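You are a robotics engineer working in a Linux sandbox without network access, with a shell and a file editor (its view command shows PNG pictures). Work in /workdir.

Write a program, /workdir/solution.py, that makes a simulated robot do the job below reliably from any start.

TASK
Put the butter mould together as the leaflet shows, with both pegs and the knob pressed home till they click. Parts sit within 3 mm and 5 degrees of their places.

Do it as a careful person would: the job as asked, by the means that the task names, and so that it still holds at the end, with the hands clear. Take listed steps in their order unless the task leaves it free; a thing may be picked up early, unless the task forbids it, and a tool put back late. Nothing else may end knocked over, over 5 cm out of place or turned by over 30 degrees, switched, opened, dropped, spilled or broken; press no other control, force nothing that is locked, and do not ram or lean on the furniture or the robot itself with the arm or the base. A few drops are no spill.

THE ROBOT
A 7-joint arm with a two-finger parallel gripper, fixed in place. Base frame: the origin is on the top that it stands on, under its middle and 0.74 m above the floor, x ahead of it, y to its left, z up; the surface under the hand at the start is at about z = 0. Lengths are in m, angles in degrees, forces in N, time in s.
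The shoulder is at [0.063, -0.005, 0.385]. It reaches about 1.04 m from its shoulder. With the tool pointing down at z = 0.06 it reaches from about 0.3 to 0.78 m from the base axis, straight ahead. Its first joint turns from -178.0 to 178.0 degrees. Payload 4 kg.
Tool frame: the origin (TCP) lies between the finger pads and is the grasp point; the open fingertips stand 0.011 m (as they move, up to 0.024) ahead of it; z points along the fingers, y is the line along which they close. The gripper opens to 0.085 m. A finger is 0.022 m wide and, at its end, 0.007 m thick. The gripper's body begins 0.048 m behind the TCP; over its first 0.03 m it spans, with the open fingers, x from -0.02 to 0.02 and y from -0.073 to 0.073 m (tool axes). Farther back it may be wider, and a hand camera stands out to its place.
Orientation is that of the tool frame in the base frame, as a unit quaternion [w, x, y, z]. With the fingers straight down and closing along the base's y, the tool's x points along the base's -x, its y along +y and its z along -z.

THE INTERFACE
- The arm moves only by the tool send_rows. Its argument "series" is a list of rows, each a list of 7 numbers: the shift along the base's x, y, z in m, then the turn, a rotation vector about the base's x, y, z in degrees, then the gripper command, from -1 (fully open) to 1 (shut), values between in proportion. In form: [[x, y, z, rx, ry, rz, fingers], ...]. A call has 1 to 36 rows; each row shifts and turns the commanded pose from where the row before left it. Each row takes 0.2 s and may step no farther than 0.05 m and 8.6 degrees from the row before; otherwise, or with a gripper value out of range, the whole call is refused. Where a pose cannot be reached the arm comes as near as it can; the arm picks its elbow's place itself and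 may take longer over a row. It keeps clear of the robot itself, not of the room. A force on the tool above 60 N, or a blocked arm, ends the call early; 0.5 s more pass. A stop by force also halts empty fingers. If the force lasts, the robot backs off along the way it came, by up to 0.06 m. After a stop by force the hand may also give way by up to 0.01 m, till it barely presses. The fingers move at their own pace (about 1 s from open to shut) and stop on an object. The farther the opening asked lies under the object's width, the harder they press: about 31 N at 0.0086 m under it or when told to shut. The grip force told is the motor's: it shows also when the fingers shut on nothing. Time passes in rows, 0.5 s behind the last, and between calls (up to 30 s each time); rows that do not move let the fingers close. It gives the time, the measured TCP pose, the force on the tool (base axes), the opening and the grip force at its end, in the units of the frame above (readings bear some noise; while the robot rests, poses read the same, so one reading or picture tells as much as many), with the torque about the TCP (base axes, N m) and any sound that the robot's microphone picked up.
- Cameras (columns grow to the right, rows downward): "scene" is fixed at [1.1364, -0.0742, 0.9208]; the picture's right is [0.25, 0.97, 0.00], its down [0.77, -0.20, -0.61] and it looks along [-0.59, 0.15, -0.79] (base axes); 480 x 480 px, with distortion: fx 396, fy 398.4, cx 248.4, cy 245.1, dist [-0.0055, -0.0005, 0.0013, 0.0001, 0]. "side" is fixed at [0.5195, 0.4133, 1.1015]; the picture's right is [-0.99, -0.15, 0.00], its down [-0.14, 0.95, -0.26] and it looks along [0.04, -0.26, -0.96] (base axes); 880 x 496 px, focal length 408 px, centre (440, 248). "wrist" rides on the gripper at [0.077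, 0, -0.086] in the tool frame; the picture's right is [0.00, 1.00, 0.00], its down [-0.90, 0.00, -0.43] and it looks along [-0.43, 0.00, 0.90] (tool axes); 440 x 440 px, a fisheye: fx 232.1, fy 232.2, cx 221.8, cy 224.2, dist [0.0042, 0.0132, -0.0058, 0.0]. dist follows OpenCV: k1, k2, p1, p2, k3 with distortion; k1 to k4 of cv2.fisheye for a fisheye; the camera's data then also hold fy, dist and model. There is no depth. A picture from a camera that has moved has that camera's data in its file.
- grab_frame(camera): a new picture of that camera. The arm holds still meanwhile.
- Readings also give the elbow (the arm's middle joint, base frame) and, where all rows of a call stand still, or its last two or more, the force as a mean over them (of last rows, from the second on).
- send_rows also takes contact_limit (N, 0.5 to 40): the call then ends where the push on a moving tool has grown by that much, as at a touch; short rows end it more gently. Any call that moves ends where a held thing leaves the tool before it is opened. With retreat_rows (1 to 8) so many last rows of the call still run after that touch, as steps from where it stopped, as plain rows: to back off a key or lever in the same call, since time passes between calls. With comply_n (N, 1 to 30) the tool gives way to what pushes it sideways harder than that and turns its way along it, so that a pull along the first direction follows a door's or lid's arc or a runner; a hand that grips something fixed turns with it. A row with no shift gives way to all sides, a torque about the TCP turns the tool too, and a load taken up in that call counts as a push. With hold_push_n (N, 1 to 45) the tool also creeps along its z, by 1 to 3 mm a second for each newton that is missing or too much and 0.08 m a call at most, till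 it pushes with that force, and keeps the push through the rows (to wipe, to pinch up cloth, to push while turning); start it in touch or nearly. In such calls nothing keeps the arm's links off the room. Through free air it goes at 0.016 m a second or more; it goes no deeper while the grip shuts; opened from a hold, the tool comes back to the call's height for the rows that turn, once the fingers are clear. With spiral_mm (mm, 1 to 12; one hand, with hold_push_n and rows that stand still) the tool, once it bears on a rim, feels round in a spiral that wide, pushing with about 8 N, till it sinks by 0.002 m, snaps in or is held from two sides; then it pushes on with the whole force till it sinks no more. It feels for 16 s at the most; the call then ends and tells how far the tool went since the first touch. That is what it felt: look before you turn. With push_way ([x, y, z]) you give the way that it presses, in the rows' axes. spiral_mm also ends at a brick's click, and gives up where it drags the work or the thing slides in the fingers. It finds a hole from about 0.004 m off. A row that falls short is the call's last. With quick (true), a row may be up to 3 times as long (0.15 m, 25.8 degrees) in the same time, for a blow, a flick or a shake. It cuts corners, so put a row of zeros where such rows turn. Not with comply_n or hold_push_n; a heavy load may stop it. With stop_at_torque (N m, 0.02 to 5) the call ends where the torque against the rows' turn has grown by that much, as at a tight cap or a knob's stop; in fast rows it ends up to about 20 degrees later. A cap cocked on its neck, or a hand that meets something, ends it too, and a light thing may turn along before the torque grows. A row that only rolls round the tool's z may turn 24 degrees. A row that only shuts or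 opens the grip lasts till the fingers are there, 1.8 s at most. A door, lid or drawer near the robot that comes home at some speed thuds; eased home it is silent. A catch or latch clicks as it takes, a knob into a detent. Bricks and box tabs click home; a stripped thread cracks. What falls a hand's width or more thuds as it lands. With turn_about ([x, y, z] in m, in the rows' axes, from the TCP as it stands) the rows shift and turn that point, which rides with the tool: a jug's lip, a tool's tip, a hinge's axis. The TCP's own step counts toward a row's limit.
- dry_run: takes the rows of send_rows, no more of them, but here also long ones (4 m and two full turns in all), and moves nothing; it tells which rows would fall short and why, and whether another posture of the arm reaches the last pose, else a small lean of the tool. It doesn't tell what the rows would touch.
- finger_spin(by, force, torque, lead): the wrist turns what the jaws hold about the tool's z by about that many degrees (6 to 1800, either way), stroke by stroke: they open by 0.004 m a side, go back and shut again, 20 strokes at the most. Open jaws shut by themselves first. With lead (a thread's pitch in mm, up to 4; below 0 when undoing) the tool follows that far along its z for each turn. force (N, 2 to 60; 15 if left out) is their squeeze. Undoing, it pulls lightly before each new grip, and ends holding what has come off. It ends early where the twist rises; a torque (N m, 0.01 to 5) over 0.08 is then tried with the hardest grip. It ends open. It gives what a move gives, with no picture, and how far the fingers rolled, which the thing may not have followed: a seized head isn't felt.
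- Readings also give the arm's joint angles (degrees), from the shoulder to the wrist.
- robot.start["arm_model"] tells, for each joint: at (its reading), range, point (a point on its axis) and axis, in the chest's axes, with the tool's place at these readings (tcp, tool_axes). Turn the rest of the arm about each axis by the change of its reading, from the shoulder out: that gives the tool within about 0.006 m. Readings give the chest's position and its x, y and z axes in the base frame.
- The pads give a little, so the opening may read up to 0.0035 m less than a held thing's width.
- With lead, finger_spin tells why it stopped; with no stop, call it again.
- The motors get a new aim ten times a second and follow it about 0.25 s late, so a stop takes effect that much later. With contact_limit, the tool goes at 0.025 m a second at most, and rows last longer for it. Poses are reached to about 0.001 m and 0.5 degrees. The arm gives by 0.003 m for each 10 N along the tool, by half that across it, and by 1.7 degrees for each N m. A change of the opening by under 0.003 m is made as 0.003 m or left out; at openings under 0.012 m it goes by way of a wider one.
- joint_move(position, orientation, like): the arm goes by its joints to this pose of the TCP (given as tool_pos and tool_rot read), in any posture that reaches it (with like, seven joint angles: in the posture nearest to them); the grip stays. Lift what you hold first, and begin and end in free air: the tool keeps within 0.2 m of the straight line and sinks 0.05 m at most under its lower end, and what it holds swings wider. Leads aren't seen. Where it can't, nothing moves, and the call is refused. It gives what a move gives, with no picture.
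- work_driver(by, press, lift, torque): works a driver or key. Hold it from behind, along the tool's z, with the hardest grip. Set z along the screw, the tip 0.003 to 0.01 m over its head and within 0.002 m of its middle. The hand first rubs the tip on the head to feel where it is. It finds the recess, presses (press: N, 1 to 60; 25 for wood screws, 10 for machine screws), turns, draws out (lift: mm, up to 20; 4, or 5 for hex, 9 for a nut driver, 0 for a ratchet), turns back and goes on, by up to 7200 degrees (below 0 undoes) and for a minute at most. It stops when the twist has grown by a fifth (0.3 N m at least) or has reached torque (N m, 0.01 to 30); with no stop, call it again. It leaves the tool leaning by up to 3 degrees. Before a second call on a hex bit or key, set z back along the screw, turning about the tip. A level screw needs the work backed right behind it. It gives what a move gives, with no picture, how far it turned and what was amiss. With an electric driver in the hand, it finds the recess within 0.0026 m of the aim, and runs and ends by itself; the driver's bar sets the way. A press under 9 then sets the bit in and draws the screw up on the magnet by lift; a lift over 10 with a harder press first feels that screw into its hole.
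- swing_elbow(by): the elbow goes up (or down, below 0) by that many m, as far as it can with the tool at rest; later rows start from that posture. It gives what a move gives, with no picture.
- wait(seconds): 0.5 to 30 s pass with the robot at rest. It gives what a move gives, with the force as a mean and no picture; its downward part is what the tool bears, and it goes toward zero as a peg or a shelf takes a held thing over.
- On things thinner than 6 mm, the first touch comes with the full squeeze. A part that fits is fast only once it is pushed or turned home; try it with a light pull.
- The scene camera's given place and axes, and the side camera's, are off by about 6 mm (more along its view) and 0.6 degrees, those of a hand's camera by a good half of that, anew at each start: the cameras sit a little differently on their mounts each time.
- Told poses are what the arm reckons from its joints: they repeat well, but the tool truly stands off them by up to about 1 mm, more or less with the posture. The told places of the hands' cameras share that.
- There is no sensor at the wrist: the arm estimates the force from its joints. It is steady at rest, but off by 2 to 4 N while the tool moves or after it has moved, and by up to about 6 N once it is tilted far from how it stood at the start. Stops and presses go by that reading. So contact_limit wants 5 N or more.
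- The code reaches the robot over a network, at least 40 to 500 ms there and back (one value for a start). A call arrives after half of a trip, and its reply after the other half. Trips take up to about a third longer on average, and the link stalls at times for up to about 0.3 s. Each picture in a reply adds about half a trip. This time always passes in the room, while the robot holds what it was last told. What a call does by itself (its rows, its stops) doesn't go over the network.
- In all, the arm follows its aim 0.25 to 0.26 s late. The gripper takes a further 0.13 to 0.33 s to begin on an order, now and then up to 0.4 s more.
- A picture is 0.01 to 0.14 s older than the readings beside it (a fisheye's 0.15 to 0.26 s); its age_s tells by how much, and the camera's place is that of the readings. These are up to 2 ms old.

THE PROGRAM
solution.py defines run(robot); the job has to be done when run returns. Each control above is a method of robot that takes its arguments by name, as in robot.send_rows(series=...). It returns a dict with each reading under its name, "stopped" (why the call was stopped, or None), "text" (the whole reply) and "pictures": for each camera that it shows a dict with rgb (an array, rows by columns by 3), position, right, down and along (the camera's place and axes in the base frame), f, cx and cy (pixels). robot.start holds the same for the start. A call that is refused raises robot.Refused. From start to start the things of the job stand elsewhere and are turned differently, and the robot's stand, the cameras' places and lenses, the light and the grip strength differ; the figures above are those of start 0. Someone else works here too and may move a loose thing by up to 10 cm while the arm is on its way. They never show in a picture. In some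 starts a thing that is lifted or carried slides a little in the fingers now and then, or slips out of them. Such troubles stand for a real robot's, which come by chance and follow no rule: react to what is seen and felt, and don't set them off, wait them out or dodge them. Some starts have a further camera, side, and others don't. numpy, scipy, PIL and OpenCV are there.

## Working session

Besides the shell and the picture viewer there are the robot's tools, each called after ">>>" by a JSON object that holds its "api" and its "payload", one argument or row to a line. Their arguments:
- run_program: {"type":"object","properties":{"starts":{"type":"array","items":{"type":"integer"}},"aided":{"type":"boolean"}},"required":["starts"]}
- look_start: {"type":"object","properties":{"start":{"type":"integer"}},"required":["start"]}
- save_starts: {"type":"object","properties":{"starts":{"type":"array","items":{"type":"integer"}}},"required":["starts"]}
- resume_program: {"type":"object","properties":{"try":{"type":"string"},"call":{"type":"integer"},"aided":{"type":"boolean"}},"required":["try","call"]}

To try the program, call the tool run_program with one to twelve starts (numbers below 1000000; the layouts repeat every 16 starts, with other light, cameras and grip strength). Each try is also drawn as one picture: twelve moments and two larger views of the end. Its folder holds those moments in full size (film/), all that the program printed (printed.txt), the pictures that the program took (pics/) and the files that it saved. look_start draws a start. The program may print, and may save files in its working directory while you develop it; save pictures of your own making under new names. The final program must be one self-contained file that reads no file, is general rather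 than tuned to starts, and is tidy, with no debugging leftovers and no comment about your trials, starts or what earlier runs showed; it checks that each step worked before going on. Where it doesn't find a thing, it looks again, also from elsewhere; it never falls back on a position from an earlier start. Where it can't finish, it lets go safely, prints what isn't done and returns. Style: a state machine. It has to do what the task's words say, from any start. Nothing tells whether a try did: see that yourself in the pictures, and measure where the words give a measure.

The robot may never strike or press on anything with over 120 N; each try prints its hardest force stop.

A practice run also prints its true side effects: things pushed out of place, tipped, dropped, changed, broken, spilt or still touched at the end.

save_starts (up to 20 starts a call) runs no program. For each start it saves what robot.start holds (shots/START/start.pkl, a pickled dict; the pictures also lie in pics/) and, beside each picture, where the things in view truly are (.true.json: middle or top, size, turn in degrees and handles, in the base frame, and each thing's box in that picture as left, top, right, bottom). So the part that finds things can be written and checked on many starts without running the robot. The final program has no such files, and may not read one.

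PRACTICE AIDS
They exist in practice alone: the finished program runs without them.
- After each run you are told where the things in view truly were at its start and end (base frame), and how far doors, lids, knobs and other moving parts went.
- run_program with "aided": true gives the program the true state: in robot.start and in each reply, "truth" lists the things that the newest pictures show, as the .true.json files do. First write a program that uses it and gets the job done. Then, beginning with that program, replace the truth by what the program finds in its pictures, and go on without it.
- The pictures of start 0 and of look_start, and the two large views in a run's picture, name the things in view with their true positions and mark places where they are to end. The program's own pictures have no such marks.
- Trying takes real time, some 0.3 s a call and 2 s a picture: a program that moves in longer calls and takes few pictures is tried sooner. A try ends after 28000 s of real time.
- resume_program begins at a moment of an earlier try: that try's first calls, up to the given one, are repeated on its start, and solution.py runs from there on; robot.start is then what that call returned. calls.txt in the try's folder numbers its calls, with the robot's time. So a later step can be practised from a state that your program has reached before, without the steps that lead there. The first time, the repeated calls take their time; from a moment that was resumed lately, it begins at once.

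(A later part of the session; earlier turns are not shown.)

```bash
cd /workdir && cat src/45_plan.py dev_tail.py; cat lg.sh
```

```text
# ---------------------------------------------------------------- choosing grips and ways

TILT_LIMIT = 66
BACK = 0.07
MARGINS = ((5 * MM, 0.0), (3.3 * MM, 0.7), (2.2 * MM, 2.0))
REGRIP = 12.0
CAMERA_CORNERS = np.array([(122, -24, -65), (122, 24, -65), (75, 0, -62)]) * MM

Plan = collections.namedtuple("Plan", "cost grip width tool opening targets")
Stance = collections.namedtuple("Stance", "cost tool opening target")
NOWHERE = Stance(np.inf, None, None, None)


def crowding(gap):
    """The cost of passing a thing at this distance."""
    return np.where(gap > 0.9 * MM, (3 * MM / np.clip(gap, 0.9 * MM, 6 * MM)) ** 2 - 0.25, np.inf)


def leaning(tools):
    tilt = np.degrees(np.arccos(np.clip(-tools[..., 2, 2], -1, 1)))
    return np.where(tilt < TILT_LIMIT, (tilt / 25) ** 2, np.inf)


def tip_corners(openings):
    """The corners of both fingertips (tool frame) for each of the openings."""
    corners = [(np.full_like(openings, x), side * (openings / 2 + y), fingertip(openings))
               for x in (-11 * MM, 0, 11 * MM) for y in (0, 7 * MM) for side in (-1, 1)]
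    return np.moveaxis(np.array(corners), -1, 0)


@functools.lru_cache(maxsize=None)
def grips(kind):
    """Every way to hold a kind of thing: the tool's poses in its frame, the widths between the pads, the costs."""
    found = []
    offsets = (0, 3, -3, 6, -6) if kind.round else (0,)
    for axis, width, point, awkward in kind.holds:
        _, skin, berth = hand(round(width) + 2)
        skin = np.r_[skin[(berth > 0) & (berth < 8 * MM)], skin[berth == 10 * MM][::3]]
        for side, degrees, offset in itertools.product((1, -1), np.arange(0, 360, 7.5), offsets):
            z = turn(axis, degrees) @ np.roll(axis, 1)
            R = np.c_[np.cross(side * axis, z), side * axis, z]
            for bite, shallow in ((2, 4.0), (4, 2.0), (7, 0.7), (11, 0.2), (16, 0.0)):
                G = pose(R, np.array(point) * MM + R @ (offset * MM, 0, bite * MM - fingertip(width * MM)))
                inside = apply(inv(G), kind.skin)
                depth = fingertip(width * MM) - inside[np.abs(inside[:, 0]) < 11 * MM, 2].min()
                if depth > 38 * MM or kind.shape.distance(apply(G, skin)).min() < 1.5 * MM:
                    break
                found.append((G, width * MM, awkward + shallow + (offset / 6) ** 2 + max(0, depth / MM - 26) / 6))
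    return tuple(map(np.array, zip(*found)))


class Targets:
    """Poses at which a part may be let go, each with what it costs from there on; the first `final` are its place."""

    def __init__(self, planner, part, poses, costs, final):
        self.planner, self.part, self.poses, self.costs, self.final = planner, part, poses, costs, final
        self.mould, self.rows, self.stances = planner.world.mould.T, {}, {}

    def least(self, chosen):
        """For each of these grips, a cost that letting go can't go under."""
        G, widths, _ = grips(self.part.kind)
        new = [g for g in chosen if g not in self.rows]
        for k in range(0, len(new), 200):
            some = new[k:k + 200]
            self.rows.update(zip(some, self.planner.bounds(self.part, self.poses, self.costs, G[some], widths[some])))
        return np.array([self.rows[g].min(initial=np.inf) for g in chosen])

    def best(self, g):
        if g not in self.stances:
            G, widths, _ = grips(self.part.kind)
            self.stances[g] = self.planner.best_stance(self.part, self.poses @ G[g], self.rows[g], self.costs, widths[g])
        return self.stances[g]


class Planner:
    """Chooses grips, places and ways that keep the hand clear of things and within the arm's reach."""

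    def __init__(self, world, kinematics):
        self.world, self.kinematics = world, kinematics

    def clearance(self, tools, opening, *but):
        _, skin, berth = hand(round(opening / MM))
        return (self.world.gaps(np.array([apply(T, skin) for T in tools]), *but) - berth).min()

    def stance(self, tool, width, part):
        """What it costs to work at this pose, coming or going open along the fingers and shut straight up."""
        back = [tool @ shift(z=-d) for d in (0, 0.012, 0.03, BACK)]
        up = [moved(tool, d * Z) for d in (0, 0.012, 0.03, 0.06, 0.12)]
        cost = self.kinematics.strain(tool) + 0.5 * max(self.kinematics.strain(T) for T in (back[-1], up[-1]))
        if np.isinf(cost):
            return NOWHERE
        shut, best = self.clearance(up[:-1], width, part), NOWHERE
        for margin, tight in MARGINS:
            if tight + crowding(shut) < best.cost:
                opening = width + 2 * margin
                room = tight + float(crowding(min(shut, self.clearance(back, opening, part))))
                best = min(best, Stance(room, tool, opening, None), key=lambda stance: stance.cost)
        return best._replace(cost=best.cost + cost + float(leaning(tool)))

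    def bounds(self, part, poses, extra, G, widths):
        """For each grip on the part at each of its poses, a cost that it can't go under."""
        tools = poses[None] @ G[:, None]
        least = leaning(tools) + extra
        g, s = np.nonzero(np.isfinite(least))
        for k in range(0, len(g), 4000):
            i, j = g[k:k + 4000], s[k:k + 4000]
            tips = [tip_corners(widths[i] + more) for more in (0, 2 * MARGINS[-1][0])]
            tips = np.concatenate(tips + [np.tile(CAMERA_CORNERS, (len(i), 1, 1))], axis=1)
            P = tips @ tools[i, j, :3, :3].transpose(0, 2, 1) + tools[i, j, None, :3, 3]
            least[i, j] += crowding(self.world.gaps(P, part, reach=6 * MM).min(1))
        return least

    def best_stance(self, part, tools, least, extra, width, limit=np.inf):
        best = NOWHERE
        for k in np.argsort(least):
            if not least[k] < min(limit, best.cost - 0.1):
                break
            stance = self.stance(tools[k], width, part)
            if stance.cost + extra[k] < best.cost:
                best = stance._replace(cost=stance.cost + extra[k], target=k)
        return best

    def fetch(self, part, T, targets, shunned=(), limit=np.inf, slack=0.2):
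        """The best grip for taking the part from pose T to one of the targets."""
        G, widths, own = grips(part.kind)
        own = own + sum(4.0 * (np.abs(G - grip).max((1, 2)) < 0.14) for grip in shunned)
        poses = T @ part.kind.symmetries
        picks = self.bounds(part, poses, 0.0, G, widths)
        least = own + picks.min(1)
        usable = np.flatnonzero(least < limit)
        least[usable] += targets.least(usable)
        best = None
        for g in usable[np.argsort(least[usable])][:800]:
            if not least[g] < limit:
                break
            rest = own[g] + targets.best(g).cost
            if rest < limit:
                pick = self.best_stance(part, poses @ G[g], picks[g], np.zeros(len(poses)), widths[g], limit - rest)
                if rest + pick.cost < limit:
                    best = Plan(rest + pick.cost, G[g], widths[g], pick.tool, pick.opening, targets)
                    limit = best.cost - slack
        return best

    def resting_poses(self, part):
        """Ways to lay the part on a few spots of the table that have room for it and for the hand."""
        kind, poses = part.kind, []
        spots = np.array(list(itertools.product(np.arange(0.0, 0.7, 0.02), np.arange(-0.35, 0.6, 0.02))))
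        radius = np.linalg.norm(spots - self.kinematics.shoulder[:2], axis=1)
        merit = np.minimum(self.world.room(spots, part), 0.11) - 0.4 * np.abs(radius - 0.47)
        for spot in thinned(spots[np.argsort(-merit)], 0.1)[:3]:
            for rest, yaw in itertools.product(kind.rests[:kind.steady], range(0, 360, 30)):
                T = shift(*spot) @ spin(Z, yaw) @ rest
                if (self.world.room(apply(T, kind.corners)[:, :2], part).min() > 0.012
                        and all(np.any(np.array(kind.apart(T, other)) > (MM, 1)) for other in poses)):
                    poses.append(T)
        return poses

    def aside(self, part):
        """Targets for having the part out of the way, or for taking it up anew, upright if it can be."""
        poses = self.resting_poses(part)
        costs = np.repeat([angle(T[:3, 2], Z) / 10 for T in poses], len(part.kind.symmetries))
        return Targets(self, part, np.array([T @ part.kind.symmetries for T in poses]).reshape(-1, 4, 4), costs, 0)

    def ways(self, part, step):
        """Ever more targets for the part: its place, then poses on the table that are one, two or more regrips from that."""
        kind = part.kind
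        goal, early = [self.world.mould.T @ shift(z=z) @ step.T for z in step.early], list(step.early / (7 * MM))

        def targets(poses, costs):
            return Targets(self, part, np.concatenate([T @ kind.symmetries for T in goal + poses]),
                           np.repeat(early + costs, len(kind.symmetries)), len(goal) * len(kind.symmetries))

        if kind is step.kind:
            last = targets([], [])
            yield last
            poses = self.resting_poses(part)
            costs = np.full(len(poses), np.inf)
            for regrips in (1, 2, 3):
                for k in np.flatnonzero(np.isinf(costs)):
                    plan = self.fetch(part, poses[k], last, limit=26 * regrips, slack=2.0)
                    costs[k] = plan.cost + REGRIP if plan else np.inf
                good = np.flatnonzero(np.isfinite(costs))
                last = targets([poses[k] for k in good], list(costs[good]))
                yield last
        yield self.aside(part)

    def choose_grip(self, part, step, shunned=()):
        """The best grip on the part: one that takes it to its place, or else to the table for a better one."""
        best = None
        for regrips, targets in enumerate(self.ways(part, step)):
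            if targets.final or not best:
                best = self.fetch(part, part.T, targets, shunned, best.cost if best else np.inf) or best
            if best and best.cost < 24 * (regrips + 1):
                break
        return best

    def put(self, part, grip, width, targets):
        """The best stance for letting go of the held part at one of the targets, turning it no more than need be."""
        costs = targets.costs + [apart(T, part.T)[1] / 500 for T in targets.poses]
        least = self.bounds(part, targets.poses, costs, grip[None], np.array([width]))[0]
        return self.best_stance(part, targets.poses @ grip, least, costs, width)

    def route(self, A, joints, B, points, *but):
        """The lowest safe way from A to B for these points of the tool frame: up, across and down.

        Gives the poses over A and B and the postures that lead from one to the other; none for a short, straight way.
        """
        K = self.kinematics
        distance, degrees = apart(A, B)
        upright = K.solve(A)
        drift = np.zeros(7) if upright is None else joints - upright
        straight = distance < 0.16 and degrees < 25 and np.abs(drift[:4]).max() < 25
        for height in np.arange(max(A[2, 3], B[2, 3]), 0.5, 0.02):
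            up, over = (moved(T, (height - T[2, 3]) * Z) for T in (A, B))
            if K.solve(over) is None:
                break
            first, last = joints if K.solve(up) is None else K.solve(up) + drift, K.solve(over)
            share = np.linspace(0, 1, 25)
            across = [between(up, over, t) if straight else K.forward(first + t * (last - first)) for t in share]
            legs = 0 if straight else int(abs(last[0] - first[0]) / 65) + 1
            found = up, [first + (last - first) * (k + 1) / legs for k in range(legs)], over
            if self.world.gaps(np.array([apply(T, points) for T in across]), *but).min() > (0.015 if straight else 0.035):
                break
        return found


# ================= development hooks (not part of the final program)
import pickle as _pk, time as _time, os as _os, traceback as _tb
np.set_printoptions(precision=2, suppress=True, linewidth=220)
_LOG = []
_KINDS = {k.name: k for k in (BASE, LONG_SIDE, SHORT_END, BLOCK, PLUNGER, YOKE, COLLAR, PEG, KNOB, LEAFLET, RACK, BOARD)}
_TRUE = {'long side': 'long side', 'short end': 'short end', 'carved block': 'carved block', 'plunger': 'plunger', 'yoke': 'yoke', 'collar': 'stop collar', 'peg': 'yoke peg', 'knob': 'plunger knob'}
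def _draw(v, items, sc=2):
    im = cv2.resize(np.clip(v.image[..., ::-1], 0, 255).astype(np.uint8), None, fx=sc, fy=sc, interpolation=cv2.INTER_CUBIC)
    for th in items:
        l, n = visible_contour(v, th.kind.shape, th.T, [o for o in items if o is not th])
        for p in (v.project(apply(th.T, l)) + .5) * sc - .5:
            cv2.circle(im, (int(p[0] * 16), int(p[1] * 16)), 8, (0, 0, 255), -1, cv2.LINE_AA, 4)
    return im
def _d(T):
    d = pose_step(T); return np.r_[d[:3] * 1e3, np.degrees(d[3:])]
_run0, _init0 = Job.run, Job.__init__
def _init(self, robot):
    self.resumed = None
    if robot.start['time_s'] > 0.5:
        self.resumed = st = _pk.loads(_RESUME)
        robot.start = dict(robot.start, **{k: st['start'][k] for k in ('arm_model', 'chest position', 'pictures')})
    _init0(self, robot)
    if self.resumed:
        w = self.world; self.arm.set_datum(st['datum']); self.camera.__dict__.update(st['camera']); w.edges, w.rim = st['edges'], st['rim']
        w.mould.T, w.leaflet.T, w.boards[0].T, w.boards[1].T = st['fixed']
        for step in STEPS[:st['done']]: w.build_in([p for p in w.loose if p.kind is step.kind][0], step)
        self.done = st['done']; w.loose = [Thing(_KINDS[n], T) for n, T in st['loose']]
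Job.__init__ = _init
def _run(self):
    log = open('log.txt', 'w'); shots = []; robot = self.robot; world = self.world
    def say(*a): print(*a, file=log, flush=True)
    send0, pic0, sp0, sm0, tr0, sh0, lo0, ip0 = self.arm.send, self.picture, self.sight_part, world.sight_mould, world.track, self.sight_hole, self.lower, self.in_place
    def send(series, **o):
        send0(series, **o); r = self.arm.reading
        extra = [l for l in r['text'].split('\n') if l and not l.startswith(('time_s', 'tool_', 'contact_', 'torque', 'gripper_', 'grasp_', 'joint a', 'elbow', 'chest', 'truth', 'mean force', 'joints allow', 'stopped in row'))]
        if r['stopped'] or extra or 'hold_push_n' in o or not self.arm.arrived(self.arm.aim) or (len(series) == 1 and self.arm.grip == 1):
            say('    send', len(series), {k: v for k, v in o.items() if k != 'push_way'}, 't%.0f' % r['time_s'], 'z%.1f' % (r['tool_pos'][2] * 1e3), 'off', (self.arm.measured[:3, 3] - self.arm.aim[:3, 3]).round(4) * 1e3, 'F', np.array(r['contact_force']), 'w%.1f' % (r['gripper_width'] * 1e3), 'STOP ' + str(r['stopped']).replace('the force on the tool changed by as much as was asked', 'touch').replace('stopped in ', '').split('; the comm')[0][:120] if r['stopped'] else '', ' | '.join(extra)[:300])
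    g0 = robot.grab_frame; truth = [None]
    class R:
        Refused = robot.Refused
        def grab_frame(_, **k):
            r = g0(**k); t = r.get('truth'); truth[0] = t['things'] if isinstance(t, dict) else t; return r
    self.robot = R()
    def true_of(th):
        c = [t for t in truth[0] or [] if t['name'] == _TRUE.get(th.kind.name)]
        if not c or th.T is None: return ''
        t = min(c, key=lambda t: np.linalg.norm(t['centre'] - th.middle))
        return 'TRUE-est %s tilt %s/%.1f yaw %s/%.1f' % (((t['centre'] - th.middle) * 1e3).round(1), t.get('tilt'), angle(th.T[:3, 2], Z), t['yaw'], heading(th.T[:3, 0]))
    def picture():
        v = pic0(); v.truth = truth[0]; shots.append(v); return v
    def sight_part(view, doubt):
        ok = sp0(view, doubt); (ok or doubt or self.visits['align'] < 0) and say('    part', 'SLID' if ok else '', _d(inv(self.grip) @ self.plan.grip).round(1), true_of(self.part)); return ok
    def sight_mould(views):
        T = world.mould.T; ok = sm0(views); d = _d(inv(T) @ world.mould.T)[[0, 1, 2, 5]]
        if not ok or np.abs(d).max() > 0.7: say('    mould', ok, d)
        return ok
    def sight_hole(view):
        e = sh0(view); say('    hole', e[:2] * 1e3); return e
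    def lower(h, aside):
        r = lo0(h, aside); say('    lowered', aside[:2] * 1e3, 'to %.1f: %.1f' % (h * 1e3, r * 1e3)); return r
    def in_place(T):
        ok = ip0(T); a = self.step.kind.apart(T, world.mould.T @ self.step.T); say('    in_place', ok, '%.1f mm %.1f deg' % (a[0] * 1e3, a[1]), true_of(Thing(self.step.kind, world.mould.T @ self.step.T))); return ok
    def track(th, *a, **k):
        m = th.middle; s = tr0(th, *a, **k)
        if th is self.part or s < 1 or np.linalg.norm(th.middle - m) > 0.005: say('    track', th.kind.name, '%.2f' % s, (th.middle * 1e3).round(0), 'by', ((th.middle - m) * 1e3).round(0), true_of(th) or 'tilt %.1f' % angle(th.T[:3, 2], Z))
        return s
    self.arm.send, self.picture, self.sight_part, world.sight_mould, world.track, self.sight_hole, self.lower, self.in_place = send, picture, sight_part, sight_mould, track, sight_hole, lower, in_place
    sw0, re0, sb0 = self.arm.swing, world.recognise, world.sight_boards
    def recognise(th, views, p, guesses):
        s = re0(th, views, p, guesses); say('    recog %.2f' % s, 'spot', (p * 1e3).round(0), len(views), 'views', None if th.T is None else ((th.middle * 1e3).round(0), 'on mould', (apply(inv(world.mould.T), th.middle) * 1e3).round(0), 'up', th.T[2, :3].round(2)), true_of(th) or [((np.array(t['centre']) * 1e3).round(0), t.get('tilt')) for t in truth[0] or [] if t['name'] == _TRUE.get(th.kind.name)]); return s
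    def sight_boards(views, p):
        old = [b.T for b in world.boards]; sb0(views, p)
        for T, b in zip(old, world.boards):
            if T is not None and np.abs(_d(inv(T) @ b.T)).max() > 1.5: say('    board', b.kind.name, _d(inv(T) @ b.T)[[0, 1, 5]])
    world.recognise, world.sight_boards = recognise, sight_boards
    rng = np.random.default_rng(int(abs(robot.start['tool_pos'][1]) * 1e6 + robot.start['pictures']['wrist']['rgb'].sum() % 1000 if 'rgb' in robot.start['pictures']['wrist'] else 0)); phase = [None]; built = list(range(self.done))
    def forced(name):
        arm = self.arm
        if name == 'begin_step': phase[0] = rng.choice(['carry', 'mid', 'align', 'align', 'low']) if self.done in _DROP and rng.random() < _RATE else None
        if self.grip is None or name != {'carry': 'carry', 'mid': 'carry', 'align': 'align', 'low': 'align'}.get(phase[0]): return False
        say('FORCED DROP', phase[0]); trail.append('DROP-' + phase[0]); rows = np.zeros((2, 6))
        if phase[0] == 'mid':
            to = (world.mould.middle - self.part.middle) * (1, 1, 0); arm.rise(0.07); arm.line(moved(arm.aim, to * rng.uniform(0.2, 0.8))); rows[:, :3] = unit(to) * 0.02
        if phase[0] == 'low': arm.line(self.hover(self.step.depth + rng.uniform(0.006, 0.025)), 8 * MM)
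        phase[0] = None; arm.grip = min(1 - 2 * (arm.width + 0.006) / SPAN, 1) if arm.width < 0.078 else -1.0; arm.send(list(rows) + [np.zeros(6)] * 3); arm.aim = arm.measured
        if name == 'align': arm.rise(0.03)
        return True
    def swing(T, q):
        ok = sw0(T, q)
        if not ok or np.abs(self.arm.joints - q).max() > 15: say('    swing', ok, q.round(0), self.arm.joints, self.arm.reading['stopped'], 'w%.1f' % (self.arm.width * 1e3))
        return ok
    self.arm.swing = swing
    count = [0]; trail = []
    def wrapped(name):
        f = getattr(self, name)
        def g():
            t0 = _time.process_time()
            say(name, self.part.kind.name if self.part else '', 't%.1f' % self.arm.reading['time_s'], 'pic', count[0])
            if name == 'begin_step':
                trail.append('|')
                _pk.dump(dict(start={k: (robot.start[k] if k != 'pictures' else {'wrist': {q: robot.start[k]['wrist'][q] for q in ('position', 'right', 'down', 'along')}}) for k in ('arm_model', 'chest position', 'pictures')}, datum=self.arm.datum, camera=self.camera.__dict__, edges=world.edges, rim=world.rim, fixed=[t.T for t in (world.mould, world.leaflet, *world.boards)], done=self.done, loose=[(p.kind.name, p.T) for p in world.loose], time=self.arm.reading['time_s']), open('state%02d.pkl' % self.done, 'wb'))
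            elif self.visits[name] > 1 and name in ('survey', 'calibrate', 'locate', 'align', 'insert', 'press') or name in ('search', 'inspect', 'recover', 'lay_down', 'put_aside', 'give_up', 'seek_mould', 'make_room'): trail.append(name)
            try:
                nxt = self.recover if forced(name) else f()
                if name == 'end_step': built.append(self.done - 1)
                if _DROP and self.grip is None and nxt and (self.visits['search'] > 1 or self.visits['inspect'] > 4 or self.visits['make_room'] > 2 or self.visits['locate'] > 8) and name != 'end_step':
                    say('SKIP'); trail.append('SKIP'); world.loose.remove(self.part); self.done += 1; self.visits.clear(); nxt = self.begin_step
            finally:
                for v in shots:
                    items = world.things()
                    if self.grip is not None: items = [t for t in items if t is not self.part] + [Thing(self.part.kind, v.tool @ inv(self.grip))]
                    _LOG.append(dict(n=count[0], state=name, jpg=cv2.imencode('.png', v.raw)[1], nominal=self.camera.nominal, focal=v.focal, centre=v.centre, dist=v.dist, tool=v.tool, opening=v.opening, mount=self.camera.mount, table=self.camera.table, grip=self.grip, plan_grip=self.plan and self.plan.grip, width=self.plan and self.plan.width, part=self.part and self.part.kind.name, placed=self.done, built=list(built), spot=self.spots[-1] if self.spots else None, things=[(t.kind.name, t.T) for t in items], truth=v.truth, edges=world.edges, rim=world.rim))
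                    count[0] += 1
                del shots[:]
            if name == 'plan_grip' and self.plan: say('    plan %.1f' % self.plan.cost, 'direct', len(self.plan.targets.poses) == self.plan.targets.final, 'w%.0f open %.0f' % (self.plan.width * 1e3, self.plan.opening * 1e3), 'tilt %.0f' % angle(self.plan.tool[:3, 2], -Z), 'tcp', (self.plan.grip[:3, 3] * 1e3).round(0))
            if name == 'carry' and self.stance and self.stance.tool is not None: say('    stance %.1f tilt %.0f early %.0f' % (self.stance.cost, angle(self.stance.tool[:3, 2], -Z), self.early * 1e3))
            if name == 'calibrate': say('    mount', _d(self.camera.mount), 'datum %.2f' % (self.arm.datum * 1e3), 'missing', [t.kind.name for t in [world.leaflet, *world.boards, *world.loose] if t.T is None])
            if name == 'align' and self.grip is not None: say('    held', true_of(self.part))
            if name == 'insert' and self.grip is not None: say('    at', _d(inv(world.mould.T @ self.goal) @ self.arm.measured @ inv(self.grip)).round(1))
            say('    cpu %.1f' % (_time.process_time() - t0)) if _time.process_time() - t0 > 6 else None
            if len(trail) > _TRAIL and name != 'give_up': return self.give_up
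            return nxt
        g.__name__ = name
        return g
    for name in _STATES: setattr(self, name, wrapped(name))
    if self.resumed: self.survey = self.begin_step
    try: _run0(self)
    except Exception: say(_tb.format_exc()); print(_tb.format_exc()[-600:])
    finally:
        _pk.dump(_LOG, open('log.pkl', 'wb')); print(' '.join(trail), 't%.0f' % self.arm.reading['time_s'])
Job.run = _run
_v0 = View.__init__
def _vi(self, picture, camera, tcp, opening):
    _v0(self, picture, camera, tcp, opening); self.raw = np.asarray(picture['rgb'], np.uint8); self.opening = opening
View.__init__ = _vi
_names = [n for n in Job.__dict__ if not n.startswith('_')]
_STATES = _names[_names.index('survey'):]
_DROP, _RATE = (), 1.0
_TRAIL = 45
sed -e 's/array//g; s/  */ /g; s/\[ /[/g; s/ \]/]/g' runs/$1/log.txt | grep -v -E "^(plan_grip|release|grasp|choose|begin_step|end_step)" | sed -n "${2:-1},${3:-9999}p" | cut -c1-${4:-220}
```

>>> {"api": "run_program", "payload": {
  "starts": [35,36],
  "aided": true
}}

```text
start 35: the program ran to its end; ended at 1777 s after 855 calls; force stops 0; side effects: none; picture: runs/018_start35/film.png
truly, at the start (base frame, m): butter mould base middle [0.539, 0.126, 0.045], turned 129.0 degrees; long side middle [0.66, -0.124, 0.04], turned 135.0 degrees; short end middle [0.737, -0.048, 0.037], turned 135.0 degrees; long side middle [0.699, -0.086, 0.04], turned 135.0 degrees; short end middle [0.775, -0.01, 0.037], turned 135.0 degrees; carved block middle [0.387, 0.278, 0.018], turned 135.0 degrees; plunger middle [0.299, 0.366, 0.052], turned 135.0 degrees; yoke middle [0.281, 0.26, 0.022], turned 135.0 degrees; stop collar middle [0.364, 0.402, 0.014], turned -121.0 degrees; yoke peg middle [0.429, 0.306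, 0.017], turned -77.0 degrees; yoke peg middle [0.503, 0.373, 0.009], turned 75.0 degrees; plunger knob middle [0.251, 0.491, 0.015], turned 77.0 degrees; leaflet middle [0.472, -0.326, 0.133], turned 135.0 degrees; slotted board middle [0.718, -0.067, 0.009], turned 135.0 degrees
truly, at the end (base frame, m): butter mould base middle [0.539, 0.126, 0.045], turned 129.0 degrees; long side middle [0.174, 0.498, 0.032], turned 119.0 degrees; short end middle [0.173, 0.435, 0.032], turned 27.0 degrees; long side middle [0.45, 0.059, 0.006], turned 130.0 degrees; short end middle [0.142, 0.344, 0.011], turned -63.0 degrees; carved block middle [0.539, 0.126, 0.036], turned 130.0 degrees; plunger middle [0.299, 0.366, 0.052], turned 135.0 degrees; yoke middle [0.28, 0.26, 0.022], turned 134.0 degrees; stop collar middle [0.364, 0.402, 0.014], turned -121.0 degrees; yoke peg middle [0.427, 0.305, 0.017], turned -167.0 degrees; yoke peg middle [0.503, 0.373, 0.009], turned 75.0 degrees; plunger knob middle [0.251, 0.491, 0.015], turned 77.0 degrees; butter board middle [0.343, 0.322, 0.013], turned 135.0 degrees
Not done: short end, plunger, yoke, peg, peg, collar, knob
| DROP-mid recover inspect | DROP-align recover inspect search inspect search SKIP | DROP-low recover inspect inspect lay_down locate lay_down locate align | DROP-carry recover inspect search inspect inspect seek_mould seek_mould seek_mould seek_mould align seek_mould align seek_mould align seek_mould align seek_mould align align insert align insert put_aside lay_down locate align insert align insert align insert put_aside lay_down locate align insert align insert align align insert put_aside lay_down locate inspect search SKIP | DROP-mid recover inspect inspect lay_down recover lay_down recover put_aside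 lay_down recover lay_down recover lay_down recover put_aside lay_down recover lay_down recover lay_down recover put_aside lay_down recover lay_down recover lay_down recover put_aside lay_down recover lay_down recover lay_down recover put_aside lay_down give_up t1777

start 36: the program ran to its end; ended at 1479 s after 709 calls; force stops 0; side effects: none; picture: runs/018_start36/film.png
truly, at the start (base frame, m): butter mould base middle [0.468, 0.122, 0.045], turned -134.0 degrees; long side middle [0.651, -0.141, 0.04], turned 132.0 degrees; short end middle [0.731, -0.069, 0.037], turned 132.0 degrees; long side middle [0.691, -0.105, 0.04], turned 132.0 degrees; short end middle [0.771, -0.033, 0.037], turned 132.0 degrees; carved block middle [0.385, 0.255, 0.018], turned 130.0 degrees; plunger middle [0.264, 0.33, 0.052], turned 135.0 degrees; yoke middle [0.245, 0.224, 0.022], turned 135.0 degrees; stop collar middle [0.402, 0.397, 0.006], turned 128.0 degrees; yoke peg middle [0.474, 0.317, 0.009], turned 143.0 degrees; yoke peg middle [0.396, 0.318, 0.031], turned 135.0 degrees; plunger knob middle [0.206, 0.444, 0.015], turned 48.0 degrees; slotted board middle [0.711, -0.087, 0.009], turned 132.0 degrees; butter board middle [0.308, 0.286, 0.013], turned 135.0 degrees
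truly, at the end (base frame, m): butter mould base middle [0.468, 0.122, 0.045], turned -134.0 degrees; long side middle [0.49, 0.099, 0.058], turned -134.0 degrees; short end middle [0.427, 0.08, 0.061], turned -42.0 degrees; long side middle [0.379, 0.157, 0.02], turned -134.0 degrees; short end middle [0.468, 0.164, 0.057], turned 176.0 degrees; carved block middle [0.467, 0.121, 0.036], turned 45.0 degrees; plunger middle [0.44, 0.11, 0.108], turned -131.0 degrees; yoke middle [0.479, 0.113, 0.113], turned 46.0 degrees; stop collar middle [0.402, 0.397, 0.006], turned 128.0 degrees; yoke peg middle [0.474, 0.317, 0.009], turned 143.0 degrees; yoke peg middle [0.39, 0.327, 0.031], turned 136.0 degrees; plunger knob middle [0.206, 0.444, 0.015], turned 48.0 degrees; butter board middle [0.302, 0.293, 0.013], turned 136.0 degrees; slotted board middle [0.711, -0.087, 0.009], turned 132.0 degrees
Not done: yoke, peg, peg, collar, knob
| DROP-align recover inspect align | DROP-low recover inspect | recover inspect DROP-align recover inspect make_room locate inspect make_room locate lay_down locate inspect make_room SKIP | DROP-mid recover inspect inspect lay_down locate | DROP-align recover inspect search inspect make_room locate inspect make_room locate inspect make_room SKIP | DROP-low recover inspect search locate inspect search SKIP | DROP-mid recover inspect align align align insert align give_up t1478
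```

```bash
cd /workdir && sh lg.sh 018_start35 1 150 200
```

```text
survey t0.0 pic 0
 cpu 28.4
calibrate t27.9 pic 7
 mount [-0.55 -0.67 2.84 -0. 0.61 -1.09] datum -0.11 missing []
locate carved block t97.8 pic 13
 track carved block 1.31 [386. 277. 18.] by [-1. -2. 0.] TRUE-est [0.9 1.4 0.] tilt 0/0.0 yaw 135.0/136.2
assess carved block t108.7 pic 15
 mould True [0.49 -3.14 0.5 0.06]
 in_place False 216.0 mm 5.8 deg TRUE-est [-154.4 150.4 -18.5] tilt 0/0.0 yaw 135.0/130.5
 track yoke 1.21 [279. 255. 18.] by [-2. -5. -4.] TRUE-est [2.3 4.7 4.2] tilt 0/1.1 yaw 135.0/136.1
 plan 1.4 direct True w51 open 61 tilt 0 tcp [-0. 0. 28.]
approach carved block t108.7 pic 15
 send 1 {} t128 z36.5 off [0.4 0.3 0.5] F [-1.9 -0.2 2.9] w51.3 
lift carved block t127.9 pic 16
 part [0.2 0. 0.2 0. 0.2 -0.2] TRUE-est [0.5 0.6 -0.6] tilt 0/0.3 yaw 135.0/136.4
carry carved block t132.3 pic 18
FORCED DROP mid
 send 5 {} t138 z180.1 off [28.9 -28. 0.4] F [-0.9 1.5 1.2] w57.4 
recover carved block t138.0 pic 18
 send 1 {} t140 z180.1 off [0. 0. 0.] F [-0.9 1.5 1.2] w0.0 
inspect carved block t144.0 pic 18
 board butter board [-0.35 2.55 -0.15]
 recog 1.26 spot [458. 208. 55.] 6 views (([402., 204., 25.]), 'on mould', ([149., 57., 25.]), 'up', ([-0.2 , 0.15, 0.97])) TRUE-est [0.2 1.8 -0.1] tilt 14/14.8 yaw 77.0/78.5
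 cpu 17.7
assess carved block t162.0 pic 24
 in_place False 159.9 mm 54.3 deg TRUE-est [-139.4 79.1 -11.3] tilt 14/0.0 yaw 77.0/130.0
 plan 4.8 direct True w51 open 61 tilt 28 tcp [32. 0. 31.]
approach carved block t162.0 pic 24
 send 1 {} t196 z39.2 off [-0.1 -0.2 0.] F [-1.4 1. 1.6] w51.7 
lift carved block t195.7 pic 25
 part [0.4 0. -0. -0. -0.3 -0.] TRUE-est [-0.4 1.6 -0.2] tilt 14/15.1 yaw 77.0/78.4
carry carved block t199.9 pic 27
 stance 1.0 tilt 15 early 3
align carved block t206.3 pic 27
 mould True [0.18 1.64 -0.19 0.4]
 held TRUE-est [-1.4 0.1 0.7] tilt 1/0.3 yaw 129.0/130.6
insert carved block t212.2 pic 30
 lowered [0. 0.] to 3.0: 4.0
 at [0.4 -0.2 4. 0.1 0.1 -0.1]
check carved block t220.2 pic 30
 in_place True 0.6 mm 0.5 deg TRUE-est [-0.4 0.1 -0.3] tilt 0/0.0 yaw 129.0/130.5
locate long side t220.2 pic 31
 track long side 1.41 [661. -125. 40.] by [-1. -1. 1.] TRUE-est [-0.6 1.2 0.] tilt 0/0.0 yaw 135.0/136.2
assess long side t229.5 pic 33
 in_place False 288.8 mm 5.7 deg TRUE-est [134.3 -232.6 -18.3] tilt 0/0.0 yaw 135.0/130.5
 plan 0.2 direct True w12 open 22 tilt 0 tcp [-0. 0. 63.]
approach long side t229.5 pic 33
 send 1 {} t244 z72.4 off [-0.1 0.5 1.] F [-1. 0.2 1.3] w12.2 
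lift long side t244.5 pic 34
 part [0.1 -0.1 -0. 0. 0.1 -0.5] TRUE-est [0.1 0.3 -1.4] tilt 0/0.3 yaw 136.0/-43.6
carry long side t248.7 pic 36
 stance 0.0 tilt 0 early 0
align long side t253.7 pic 36
FORCED DROP align
 held TRUE-est [0.1 0.3 -1.4] tilt 0/0.3 yaw 136.0/-43.6
recover long side t257.3 pic 36
 send 1 {} t258 z204.0 off [0. -0.1 0.1] F [-0.5 0.8 0.8] w0.0 
inspect long side t262.7 pic 36
 mould False [0. 0. 0. 0.]
 recog 0.21 spot [565. 146. 55.] 6 views None [(([564., 146., 58.]), 0), (([699., -86., 40.]), 0)]
 cpu 14.8
search long side t279.8 pic 42
 cpu 7.8
inspect long side t318.8 pic 49
 mould False [0. 0. 0. 0.]
 recog 0.26 spot [564. 66. 55.] 6 views None [(([564., 146., 58.]), 0), (([699., -86., 40.]), 0)]
 cpu 13.6
search long side t343.5 pic 55
SKIP
 cpu 7.6
locate long side t383.4 pic 62
 track long side 1.27 [698. -87. 40.] by [0. -2. -0.] TRUE-est [1. 1.2 0.] tilt 0/0.0 yaw 135.0/136.0
assess long side t401.0 pic 64
 in_place False 265.4 mm 5.5 deg TRUE-est [48. 40.9 -0.3] tilt 0/0.0 yaw 129.0/130.5
 track short end 1.39 [775. -6. 29.] by [-1. 3. -8.] TRUE-est [0.1 -3.9 8.] tilt 0/0.0 yaw 135.0/136.4
 plan 0.2 direct True w12 open 22 tilt 0 tcp [-0. 0. 63.]
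approach long side t401.0 pic 64
 send 1 {} t415 z71.8 off [0.1 0.2 0.3] F [-1.5 0.4 1.9] w12.2 
lift long side t415.1 pic 65
 part [0.2 -0.1 0. -0. -0.1 -0.5] TRUE-est [0. 0.3 -0.3] tilt 0/0.1 yaw 136.0/-43.5
carry long side t419.2 pic 67
 stance 0.0 tilt 0 early 0
align long side t424.5 pic 67
FORCED DROP low
 held TRUE-est [0. 0.3 -0.3] tilt 0/0.1 yaw 136.0/-43.5
recover long side t430.3 pic 67
 send 1 {} t432 z148.3 off [0.1 -0.3 -0.3] F [-1.2 0.2 1.9] w0.0 
inspect long side t435.9 pic 67
 mould False [0. 0. 0. 0.]
 recog 1.22 spot [516. 104. 55.] 6 views (([462., 57., 17.]), 'on mould', ([-2., 104., 16.]), 'up', ([-0. , 0.94, 0.35])) TRUE-est [0. 2.2 -0.8] tilt 70/69.2 yaw 130.0/130.5
 cpu 16.3
inspect long side t452.4 pic 73
 mould False [0. 0. 0. 0.]
 recog 0.87 spot [462. 57. 55.] 6 views (([462., 58., 17.]), 'on mould', ([-1., 104., 17.]), 'up', ([0.01, -0.94, 0.35])) TRUE-est [0.2 0.9 -1.4] tilt 70/69.8 yaw 130.0/-48.8
 cpu 20.0
assess long side t482.5 pic 79
 mould False [0. 0. 0. 0.]
 in_place False 82.6 mm 69.8 deg TRUE-est [48. 40.9 -0.3] tilt 0/0.0 yaw 129.0/130.5
 plan 52.4 direct False w64 open 74 tilt 35 tcp [-44. 19. 32.]
 cpu 6.2
approach long side t482.5 pic 79
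 send 1 {} t523 z35.4 off [-0.3 0. -0.2] F [-2. -1.2 1.1] w63.8 
lift long side t522.6 pic 80
 part [-0.8 -0.1 0.8 0. -0.1 -0.2] TRUE-est [0.6 1.2 0.1] tilt 70/69.7 yaw 130.0/130.5
carry long side t527.0 pic 82
 stance 43.6 tilt 60 early 0
lay_down long side t527.0 pic 82
 send 18 {'contact_limit': 6} t545 z120.9 off [0.2 0.1 4.3] F [-1.5 -0.2 2.8] w63.8 STOP row 18: touch 
locate long side t549.8 pic 82
 track long side 1.19 [180. 430. 75.] by [0. -0. -1.] TRUE-est [-1.2 -0.8 0.4] tilt 90/90.0 yaw -180.0/-153.9
assess long side t558.1 pic 84
 in_place False 467.4 mm 96.2 deg TRUE-est [48. 40.9 -0.3] tilt 0/0.0 yaw 129.0/130.5
 track yoke 1.11 [285. 259. 14.] by [6. 4. -8.] TRUE-est [-5.4 0.7 8.] tilt 0/0.0 yaw 134.0/135.3
 plan 23.8 direct False w12 open 22 tilt 0 tcp [72. 0. 20.]
approach long side t558.1 pic 84
 send 1 {} t580 z146.9 off [0.1 0.7 -0.] F [-0.8 0.2 1.4] w12.2 
lift long side t580.1 pic 85
 part [-0.3 -0.1 -0.1 0.2 0. -0.2] TRUE-est [-1.2 0.6 0.9] tilt 90/89.8 yaw 179.0/45.6
carry long side t584.3 pic 87
 stance 21.1 tilt 0 early 0
lay_down long side t584.3 pic 87
 send 18 {'contact_limit': 6} t599 z146.9 off [0.4 -0.2 3.] F [-0.1 -0.5 1.8] w12.2 STOP row 18: touch 
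locate long side t604.2 pic 87
 track long side 1.42 [421. 29. 75.] by [1. -1. -0.] TRUE-est [-0.1 2.3 0.4] tilt 90/90.0 yaw -60.0/37.0
assess long side t613.3 pic 89
 mould True [2.89 1.37 -0.48 -0.47]
 in_place False 121.6 mm 90.3 deg TRUE-est [51.1 39.4 0.2] tilt 0/0.0 yaw 129.0/130.0
 plan 9.0 direct True w12 open 22 tilt 52 tcp [11. 0. 64.]
approach long side t613.3 pic 89
 send 1 {} t630 z86.0 off [0.6 -0.6 0.8] F [-1.9 -1.5 4.3] w12.2 
lift long side t630.2 pic 90
 part [-0.4 -0.1 0. 0.1 -0.3 -0.3] TRUE-est [-1.4 2.6 -0.9] tilt 90/90.2 yaw 27.0/-115.6
carry long side t634.4 pic 92
 stance 3.3 tilt 38 early -0
align long side t647.4 pic 92
 mould True [-2.27 -1.87 0.21 0.5]
 held TRUE-est [-0.8 1.1 -3.1] tilt 1/0.3 yaw 130.0/-49.4
insert long side t654.6 pic 95
 send 15 {'contact_limit': 8} t659 z97.3 off [-0.6 -0.5 7.4] F [-2.7 -0.5 0.6] w12.2 STOP row 13: touch 
 lowered [0. 0.] to -0.0: 7.4
 send 4 {'hold_push_n': 10, 'spiral_mm': 3} t669 z92.0 off [1.1 1.1 -5.3] F [-2.6 -1.5 -0.9] w12.2 STOP row 4: it sank and bears again, or is held from two sides the tool went since the first touch: [
 at [-2.5 -0.6 2.6 -1.4 2.1 -0.9]
check long side t674.8 pic 95
 in_place True 0.4 mm 0.3 deg TRUE-est [-1. 0.9 -0.] tilt 0/0.0 yaw 129.0/130.2
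locate short end t674.8 pic 96
 track short end 1.35 [736. -48. 37.] by [1. -1. 4.] TRUE-est [1.2 0.5 0.] tilt 0/0.0 yaw 135.0/136.2
assess short end t687.8 pic 98
 in_place False 208.6 mm 84.0 deg TRUE-est [161.4 -131. -24.] tilt 0/0.0 yaw 135.0/-139.8
 track short end 1.54 [773. -9. 33.] by [-2. -3. 4.] TRUE-est [1.7 -1.1 3.7] tilt 0/1.8 yaw 135.0/136.1
 plan 2.3 direct True w12 open 22 tilt 0 tcp [-36. 0. 57.]
```

View /workdir/runs/018_start35/film.png

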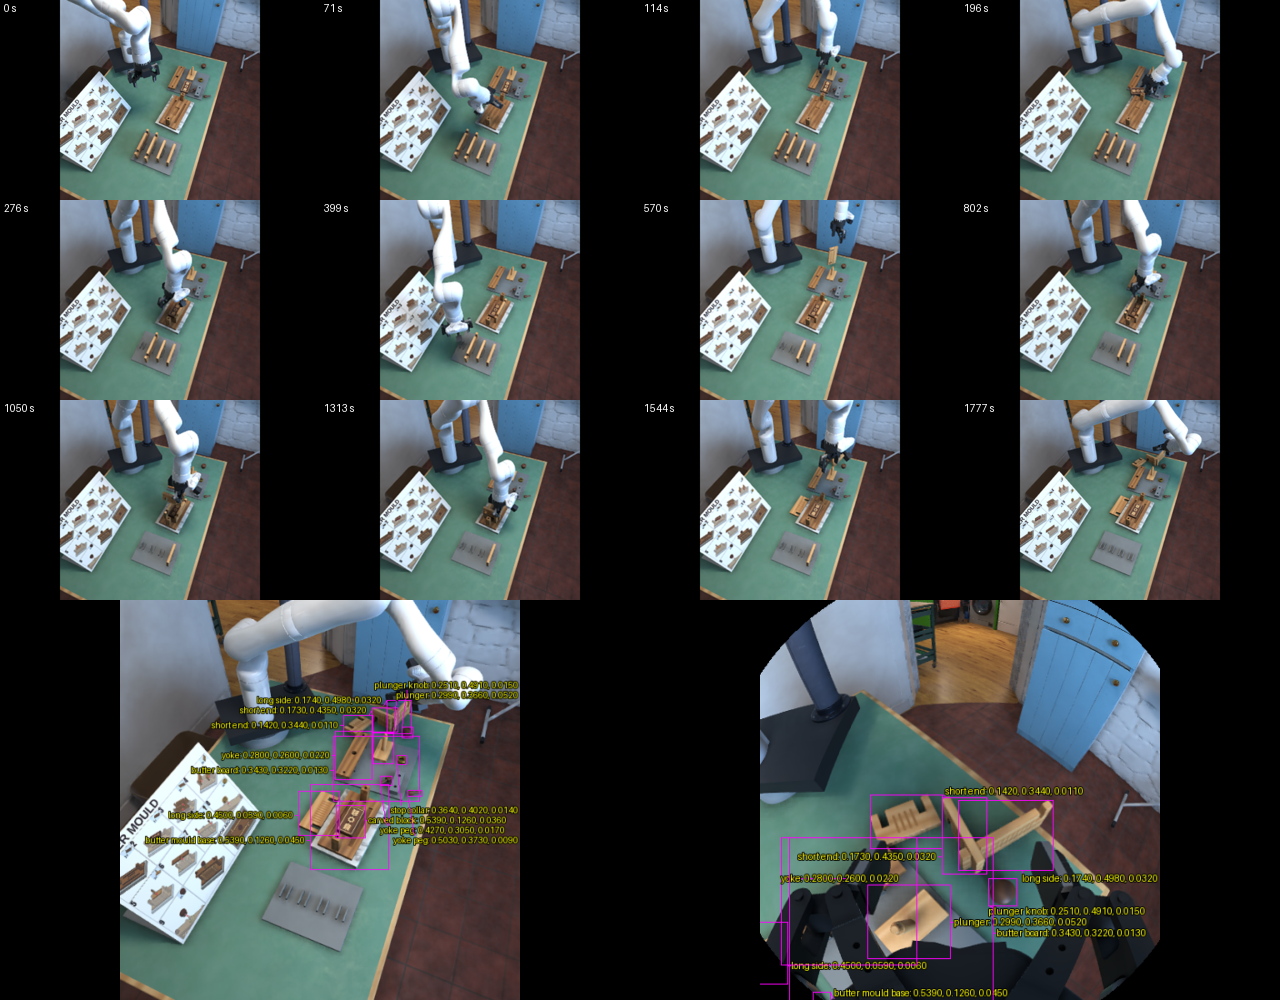

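```bash
cd /workdir && sh lg.sh 018_start35 151 215 180; echo ...; sh lg.sh 018_start35 1 9999 200 | grep -n -E "^(recover|FORCED|SKIP|lay_down)| recog|swing" | tail -60 | head -24
```

```text
approach short end t687.8 pic 98
 send 1 {} t710 z66.3 off [0. -0.2 1.] F [-1.5 -0.2 2.5] w12.2 
lift short end t709.7 pic 99
 part [0. 0. -0. 0. -0. -0.1] TRUE-est [-0.2 -0.4 -0.7] tilt 0/0.1 yaw 136.0/-44.0
carry short end t714.1 pic 101
FORCED DROP carry
 stance 3.3 tilt 38 early -0
recover short end t716.5 pic 101
 send 1 {} t718 z139.2 off [0. 0. 0.] F [-1.9 0.7 1.4] w0.0 
inspect short end t722.1 pic 101
 recog 0.79 spot [737. -47. 20.] 6 views None [(([731., -42., 37.]), 0), (([775., -10., 37.]), 0)]
 cpu 16.0
search short end t743.1 pic 107
 cpu 10.4
inspect short end t784.0 pic 114
 mould False [0. 0. 0. 0.]
 recog 0.97 spot [558. 108. 55.] 6 views (([733., -39., 37.]), 'on mould', ([-251., -41., 37.]), 'up', ([-0., 0., 1.])) TRUE-est [-1.9 -3. -0.] tilt 0/0.0 yaw 135.0/137.1
 cpu 19.4
inspect short end t810.9 pic 120
 recog 1.22 spot [733. -39. 20.] 6 views (([731., -42., 37.]), 'on mould', ([-252., -38., 37.]), 'up', ([0., 0., 1.])) TRUE-est [0.1 0.2 0.] tilt 0/0.0 yaw 135.0/-42.8
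 cpu 13.1
assess short end t845.5 pic 126
 in_place False 200.9 mm 83.0 deg TRUE-est [155.4 -125. -24.] tilt 0/0.0 yaw 135.0/-139.8
 plan 2.3 direct True w12 open 22 tilt 0 tcp [-36. 0. 57.]
approach short end t845.5 pic 126
 send 1 {} t878 z65.8 off [-0.1 -0.1 0.3] F [-1.5 0. 1.8] w12.2 
lift short end t877.5 pic 127
 part [0.3 -0. -0. 0. -0.2 -0.1] TRUE-est [0.3 0.1 -0.9] tilt 0/0.3 yaw 137.0/-43.3
carry short end t881.5 pic 129
 stance 0.2 tilt 0 early 0
align short end t890.5 pic 129
 mould True [-2.15 0.13 -0.08 0.6]
 mould False [0. 0. 0. 0.]
 held TRUE-est [-0.1 0.3 0.] tilt 0/0.2 yaw 41.0/-139.0
seek_mould short end t892.3 pic 131
 mould False [0. 0. 0. 0.]
seek_mould short end t901.6 pic 133
 mould False [0. 0. 0. 0.]
seek_mould short end t911.6 pic 135
 mould False [0. 0. 0. 0.]
seek_mould short end t922.5 pic 137
carry short end t932.5 pic 139
 stance 0.1 tilt 0 early 0
align short end t936.4 pic 139
 mould False [0. 0. 0. 0.]
 held TRUE-est [-0.7 -0.2 -0.8] tilt 0/0.2 yaw 41.0/-139.3
seek_mould short end t938.3 pic 141
carry short end t952.4 pic 143
 stance 0.2 tilt 0 early 0
align short end t961.1 pic 143
 mould False [0. 0. 0. 0.]
 held TRUE-est [-0.4 0.1 -0.1] tilt 0/0.3 yaw 40.0/-139.4
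seek_mould short end t962.9 pic 145
carry short end t987.3 pic 147
 stance 0.3 tilt 0 early -0
align short end t998.0 pic 147
 mould False [0. 0. 0. 0.]
 held TRUE-est [-0.5 0.1 -0.6] tilt 0/0.1 yaw 40.0/-139.3
seek_mould short end t999.8 pic 149
 mould True [1. -0.15 0.09 -0.03]
carry short end t1016.0 pic 151
 stance 0.3 tilt 0 early -0
align short end t1026.9 pic 151
 mould False [0. 0. 0. 0.]
 held TRUE-est [0.4 -0. -0.8] tilt 0/0.1 yaw 41.0/-139.2
...
17:FORCED DROP mid
19:recover carved block t138.0 pic 18
23: recog 1.26 spot [458. 208. 55.] 6 views (([402., 204., 25.]), 'on mould', ([149., 57., 25.]), 'up', ([-0.2 , 0.15, 0.97])) TRUE-est [0.2 1.8 -0.1] tilt 14/14.8 yaw 77.0/78.5
54:FORCED DROP align
56:recover long side t257.3 pic 36
60: recog 0.21 spot [565. 146. 55.] 6 views None [(([564., 146., 58.]), 0), (([699., -86., 40.]), 0)]
66: recog 0.26 spot [564. 66. 55.] 6 views None [(([564., 146., 58.]), 0), (([699., -86., 40.]), 0)]
69:SKIP
84:FORCED DROP low
86:recover long side t430.3 pic 67
90: recog 1.22 spot [516. 104. 55.] 6 views (([462., 57., 17.]), 'on mould', ([-2., 104., 16.]), 'up', ([-0. , 0.94, 0.35])) TRUE-est [0. 2.2 -0.8] tilt 70/69.2 yaw 130.0/130.5
94: recog 0.87 spot [462. 57. 55.] 6 views (([462., 58., 17.]), 'on mould', ([-1., 104., 17.]), 'up', ([0.01, -0.94, 0.35])) TRUE-est [0.2 0.9 -1.4] tilt 70/69.8 yaw 130.0/-48.8
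107:lay_down long side t527.0 pic 82
121:lay_down long side t584.3 pic 87
156:FORCED DROP carry
158:recover short end t716.5 pic 101
161: recog 0.79 spot [737. -47. 20.] 6 views None [(([731., -42., 37.]), 0), (([775., -10., 37.]), 0)]
167: recog 0.97 spot [558. 108. 55.] 6 views (([733., -39., 37.]), 'on mould', ([-251., -41., 37.]), 'up', ([-0., 0., 1.])) TRUE-est [-1.9 -3. -0.] tilt 0/0.0 yaw 135.0/137.1
170: recog 1.22 spot [733. -39. 20.] 6 views (([731., -42., 37.]), 'on mould', ([-252., -38., 37.]), 'up', ([0., 0., 1.])) TRUE-est [0.1 0.2 0.] tilt 0/0.0 yaw 135.0/-42.8
250:lay_down short end t1158.5 pic 163
294:lay_down short end t1319.2 pic 177
345:lay_down short end t1464.5 pic 193
350: recog 0.46 spot [166. 421. 20.] 6 views None [(([166., 422., 42.]), 17), (([775., -10., 37.]), 0)]
353:SKIP
```

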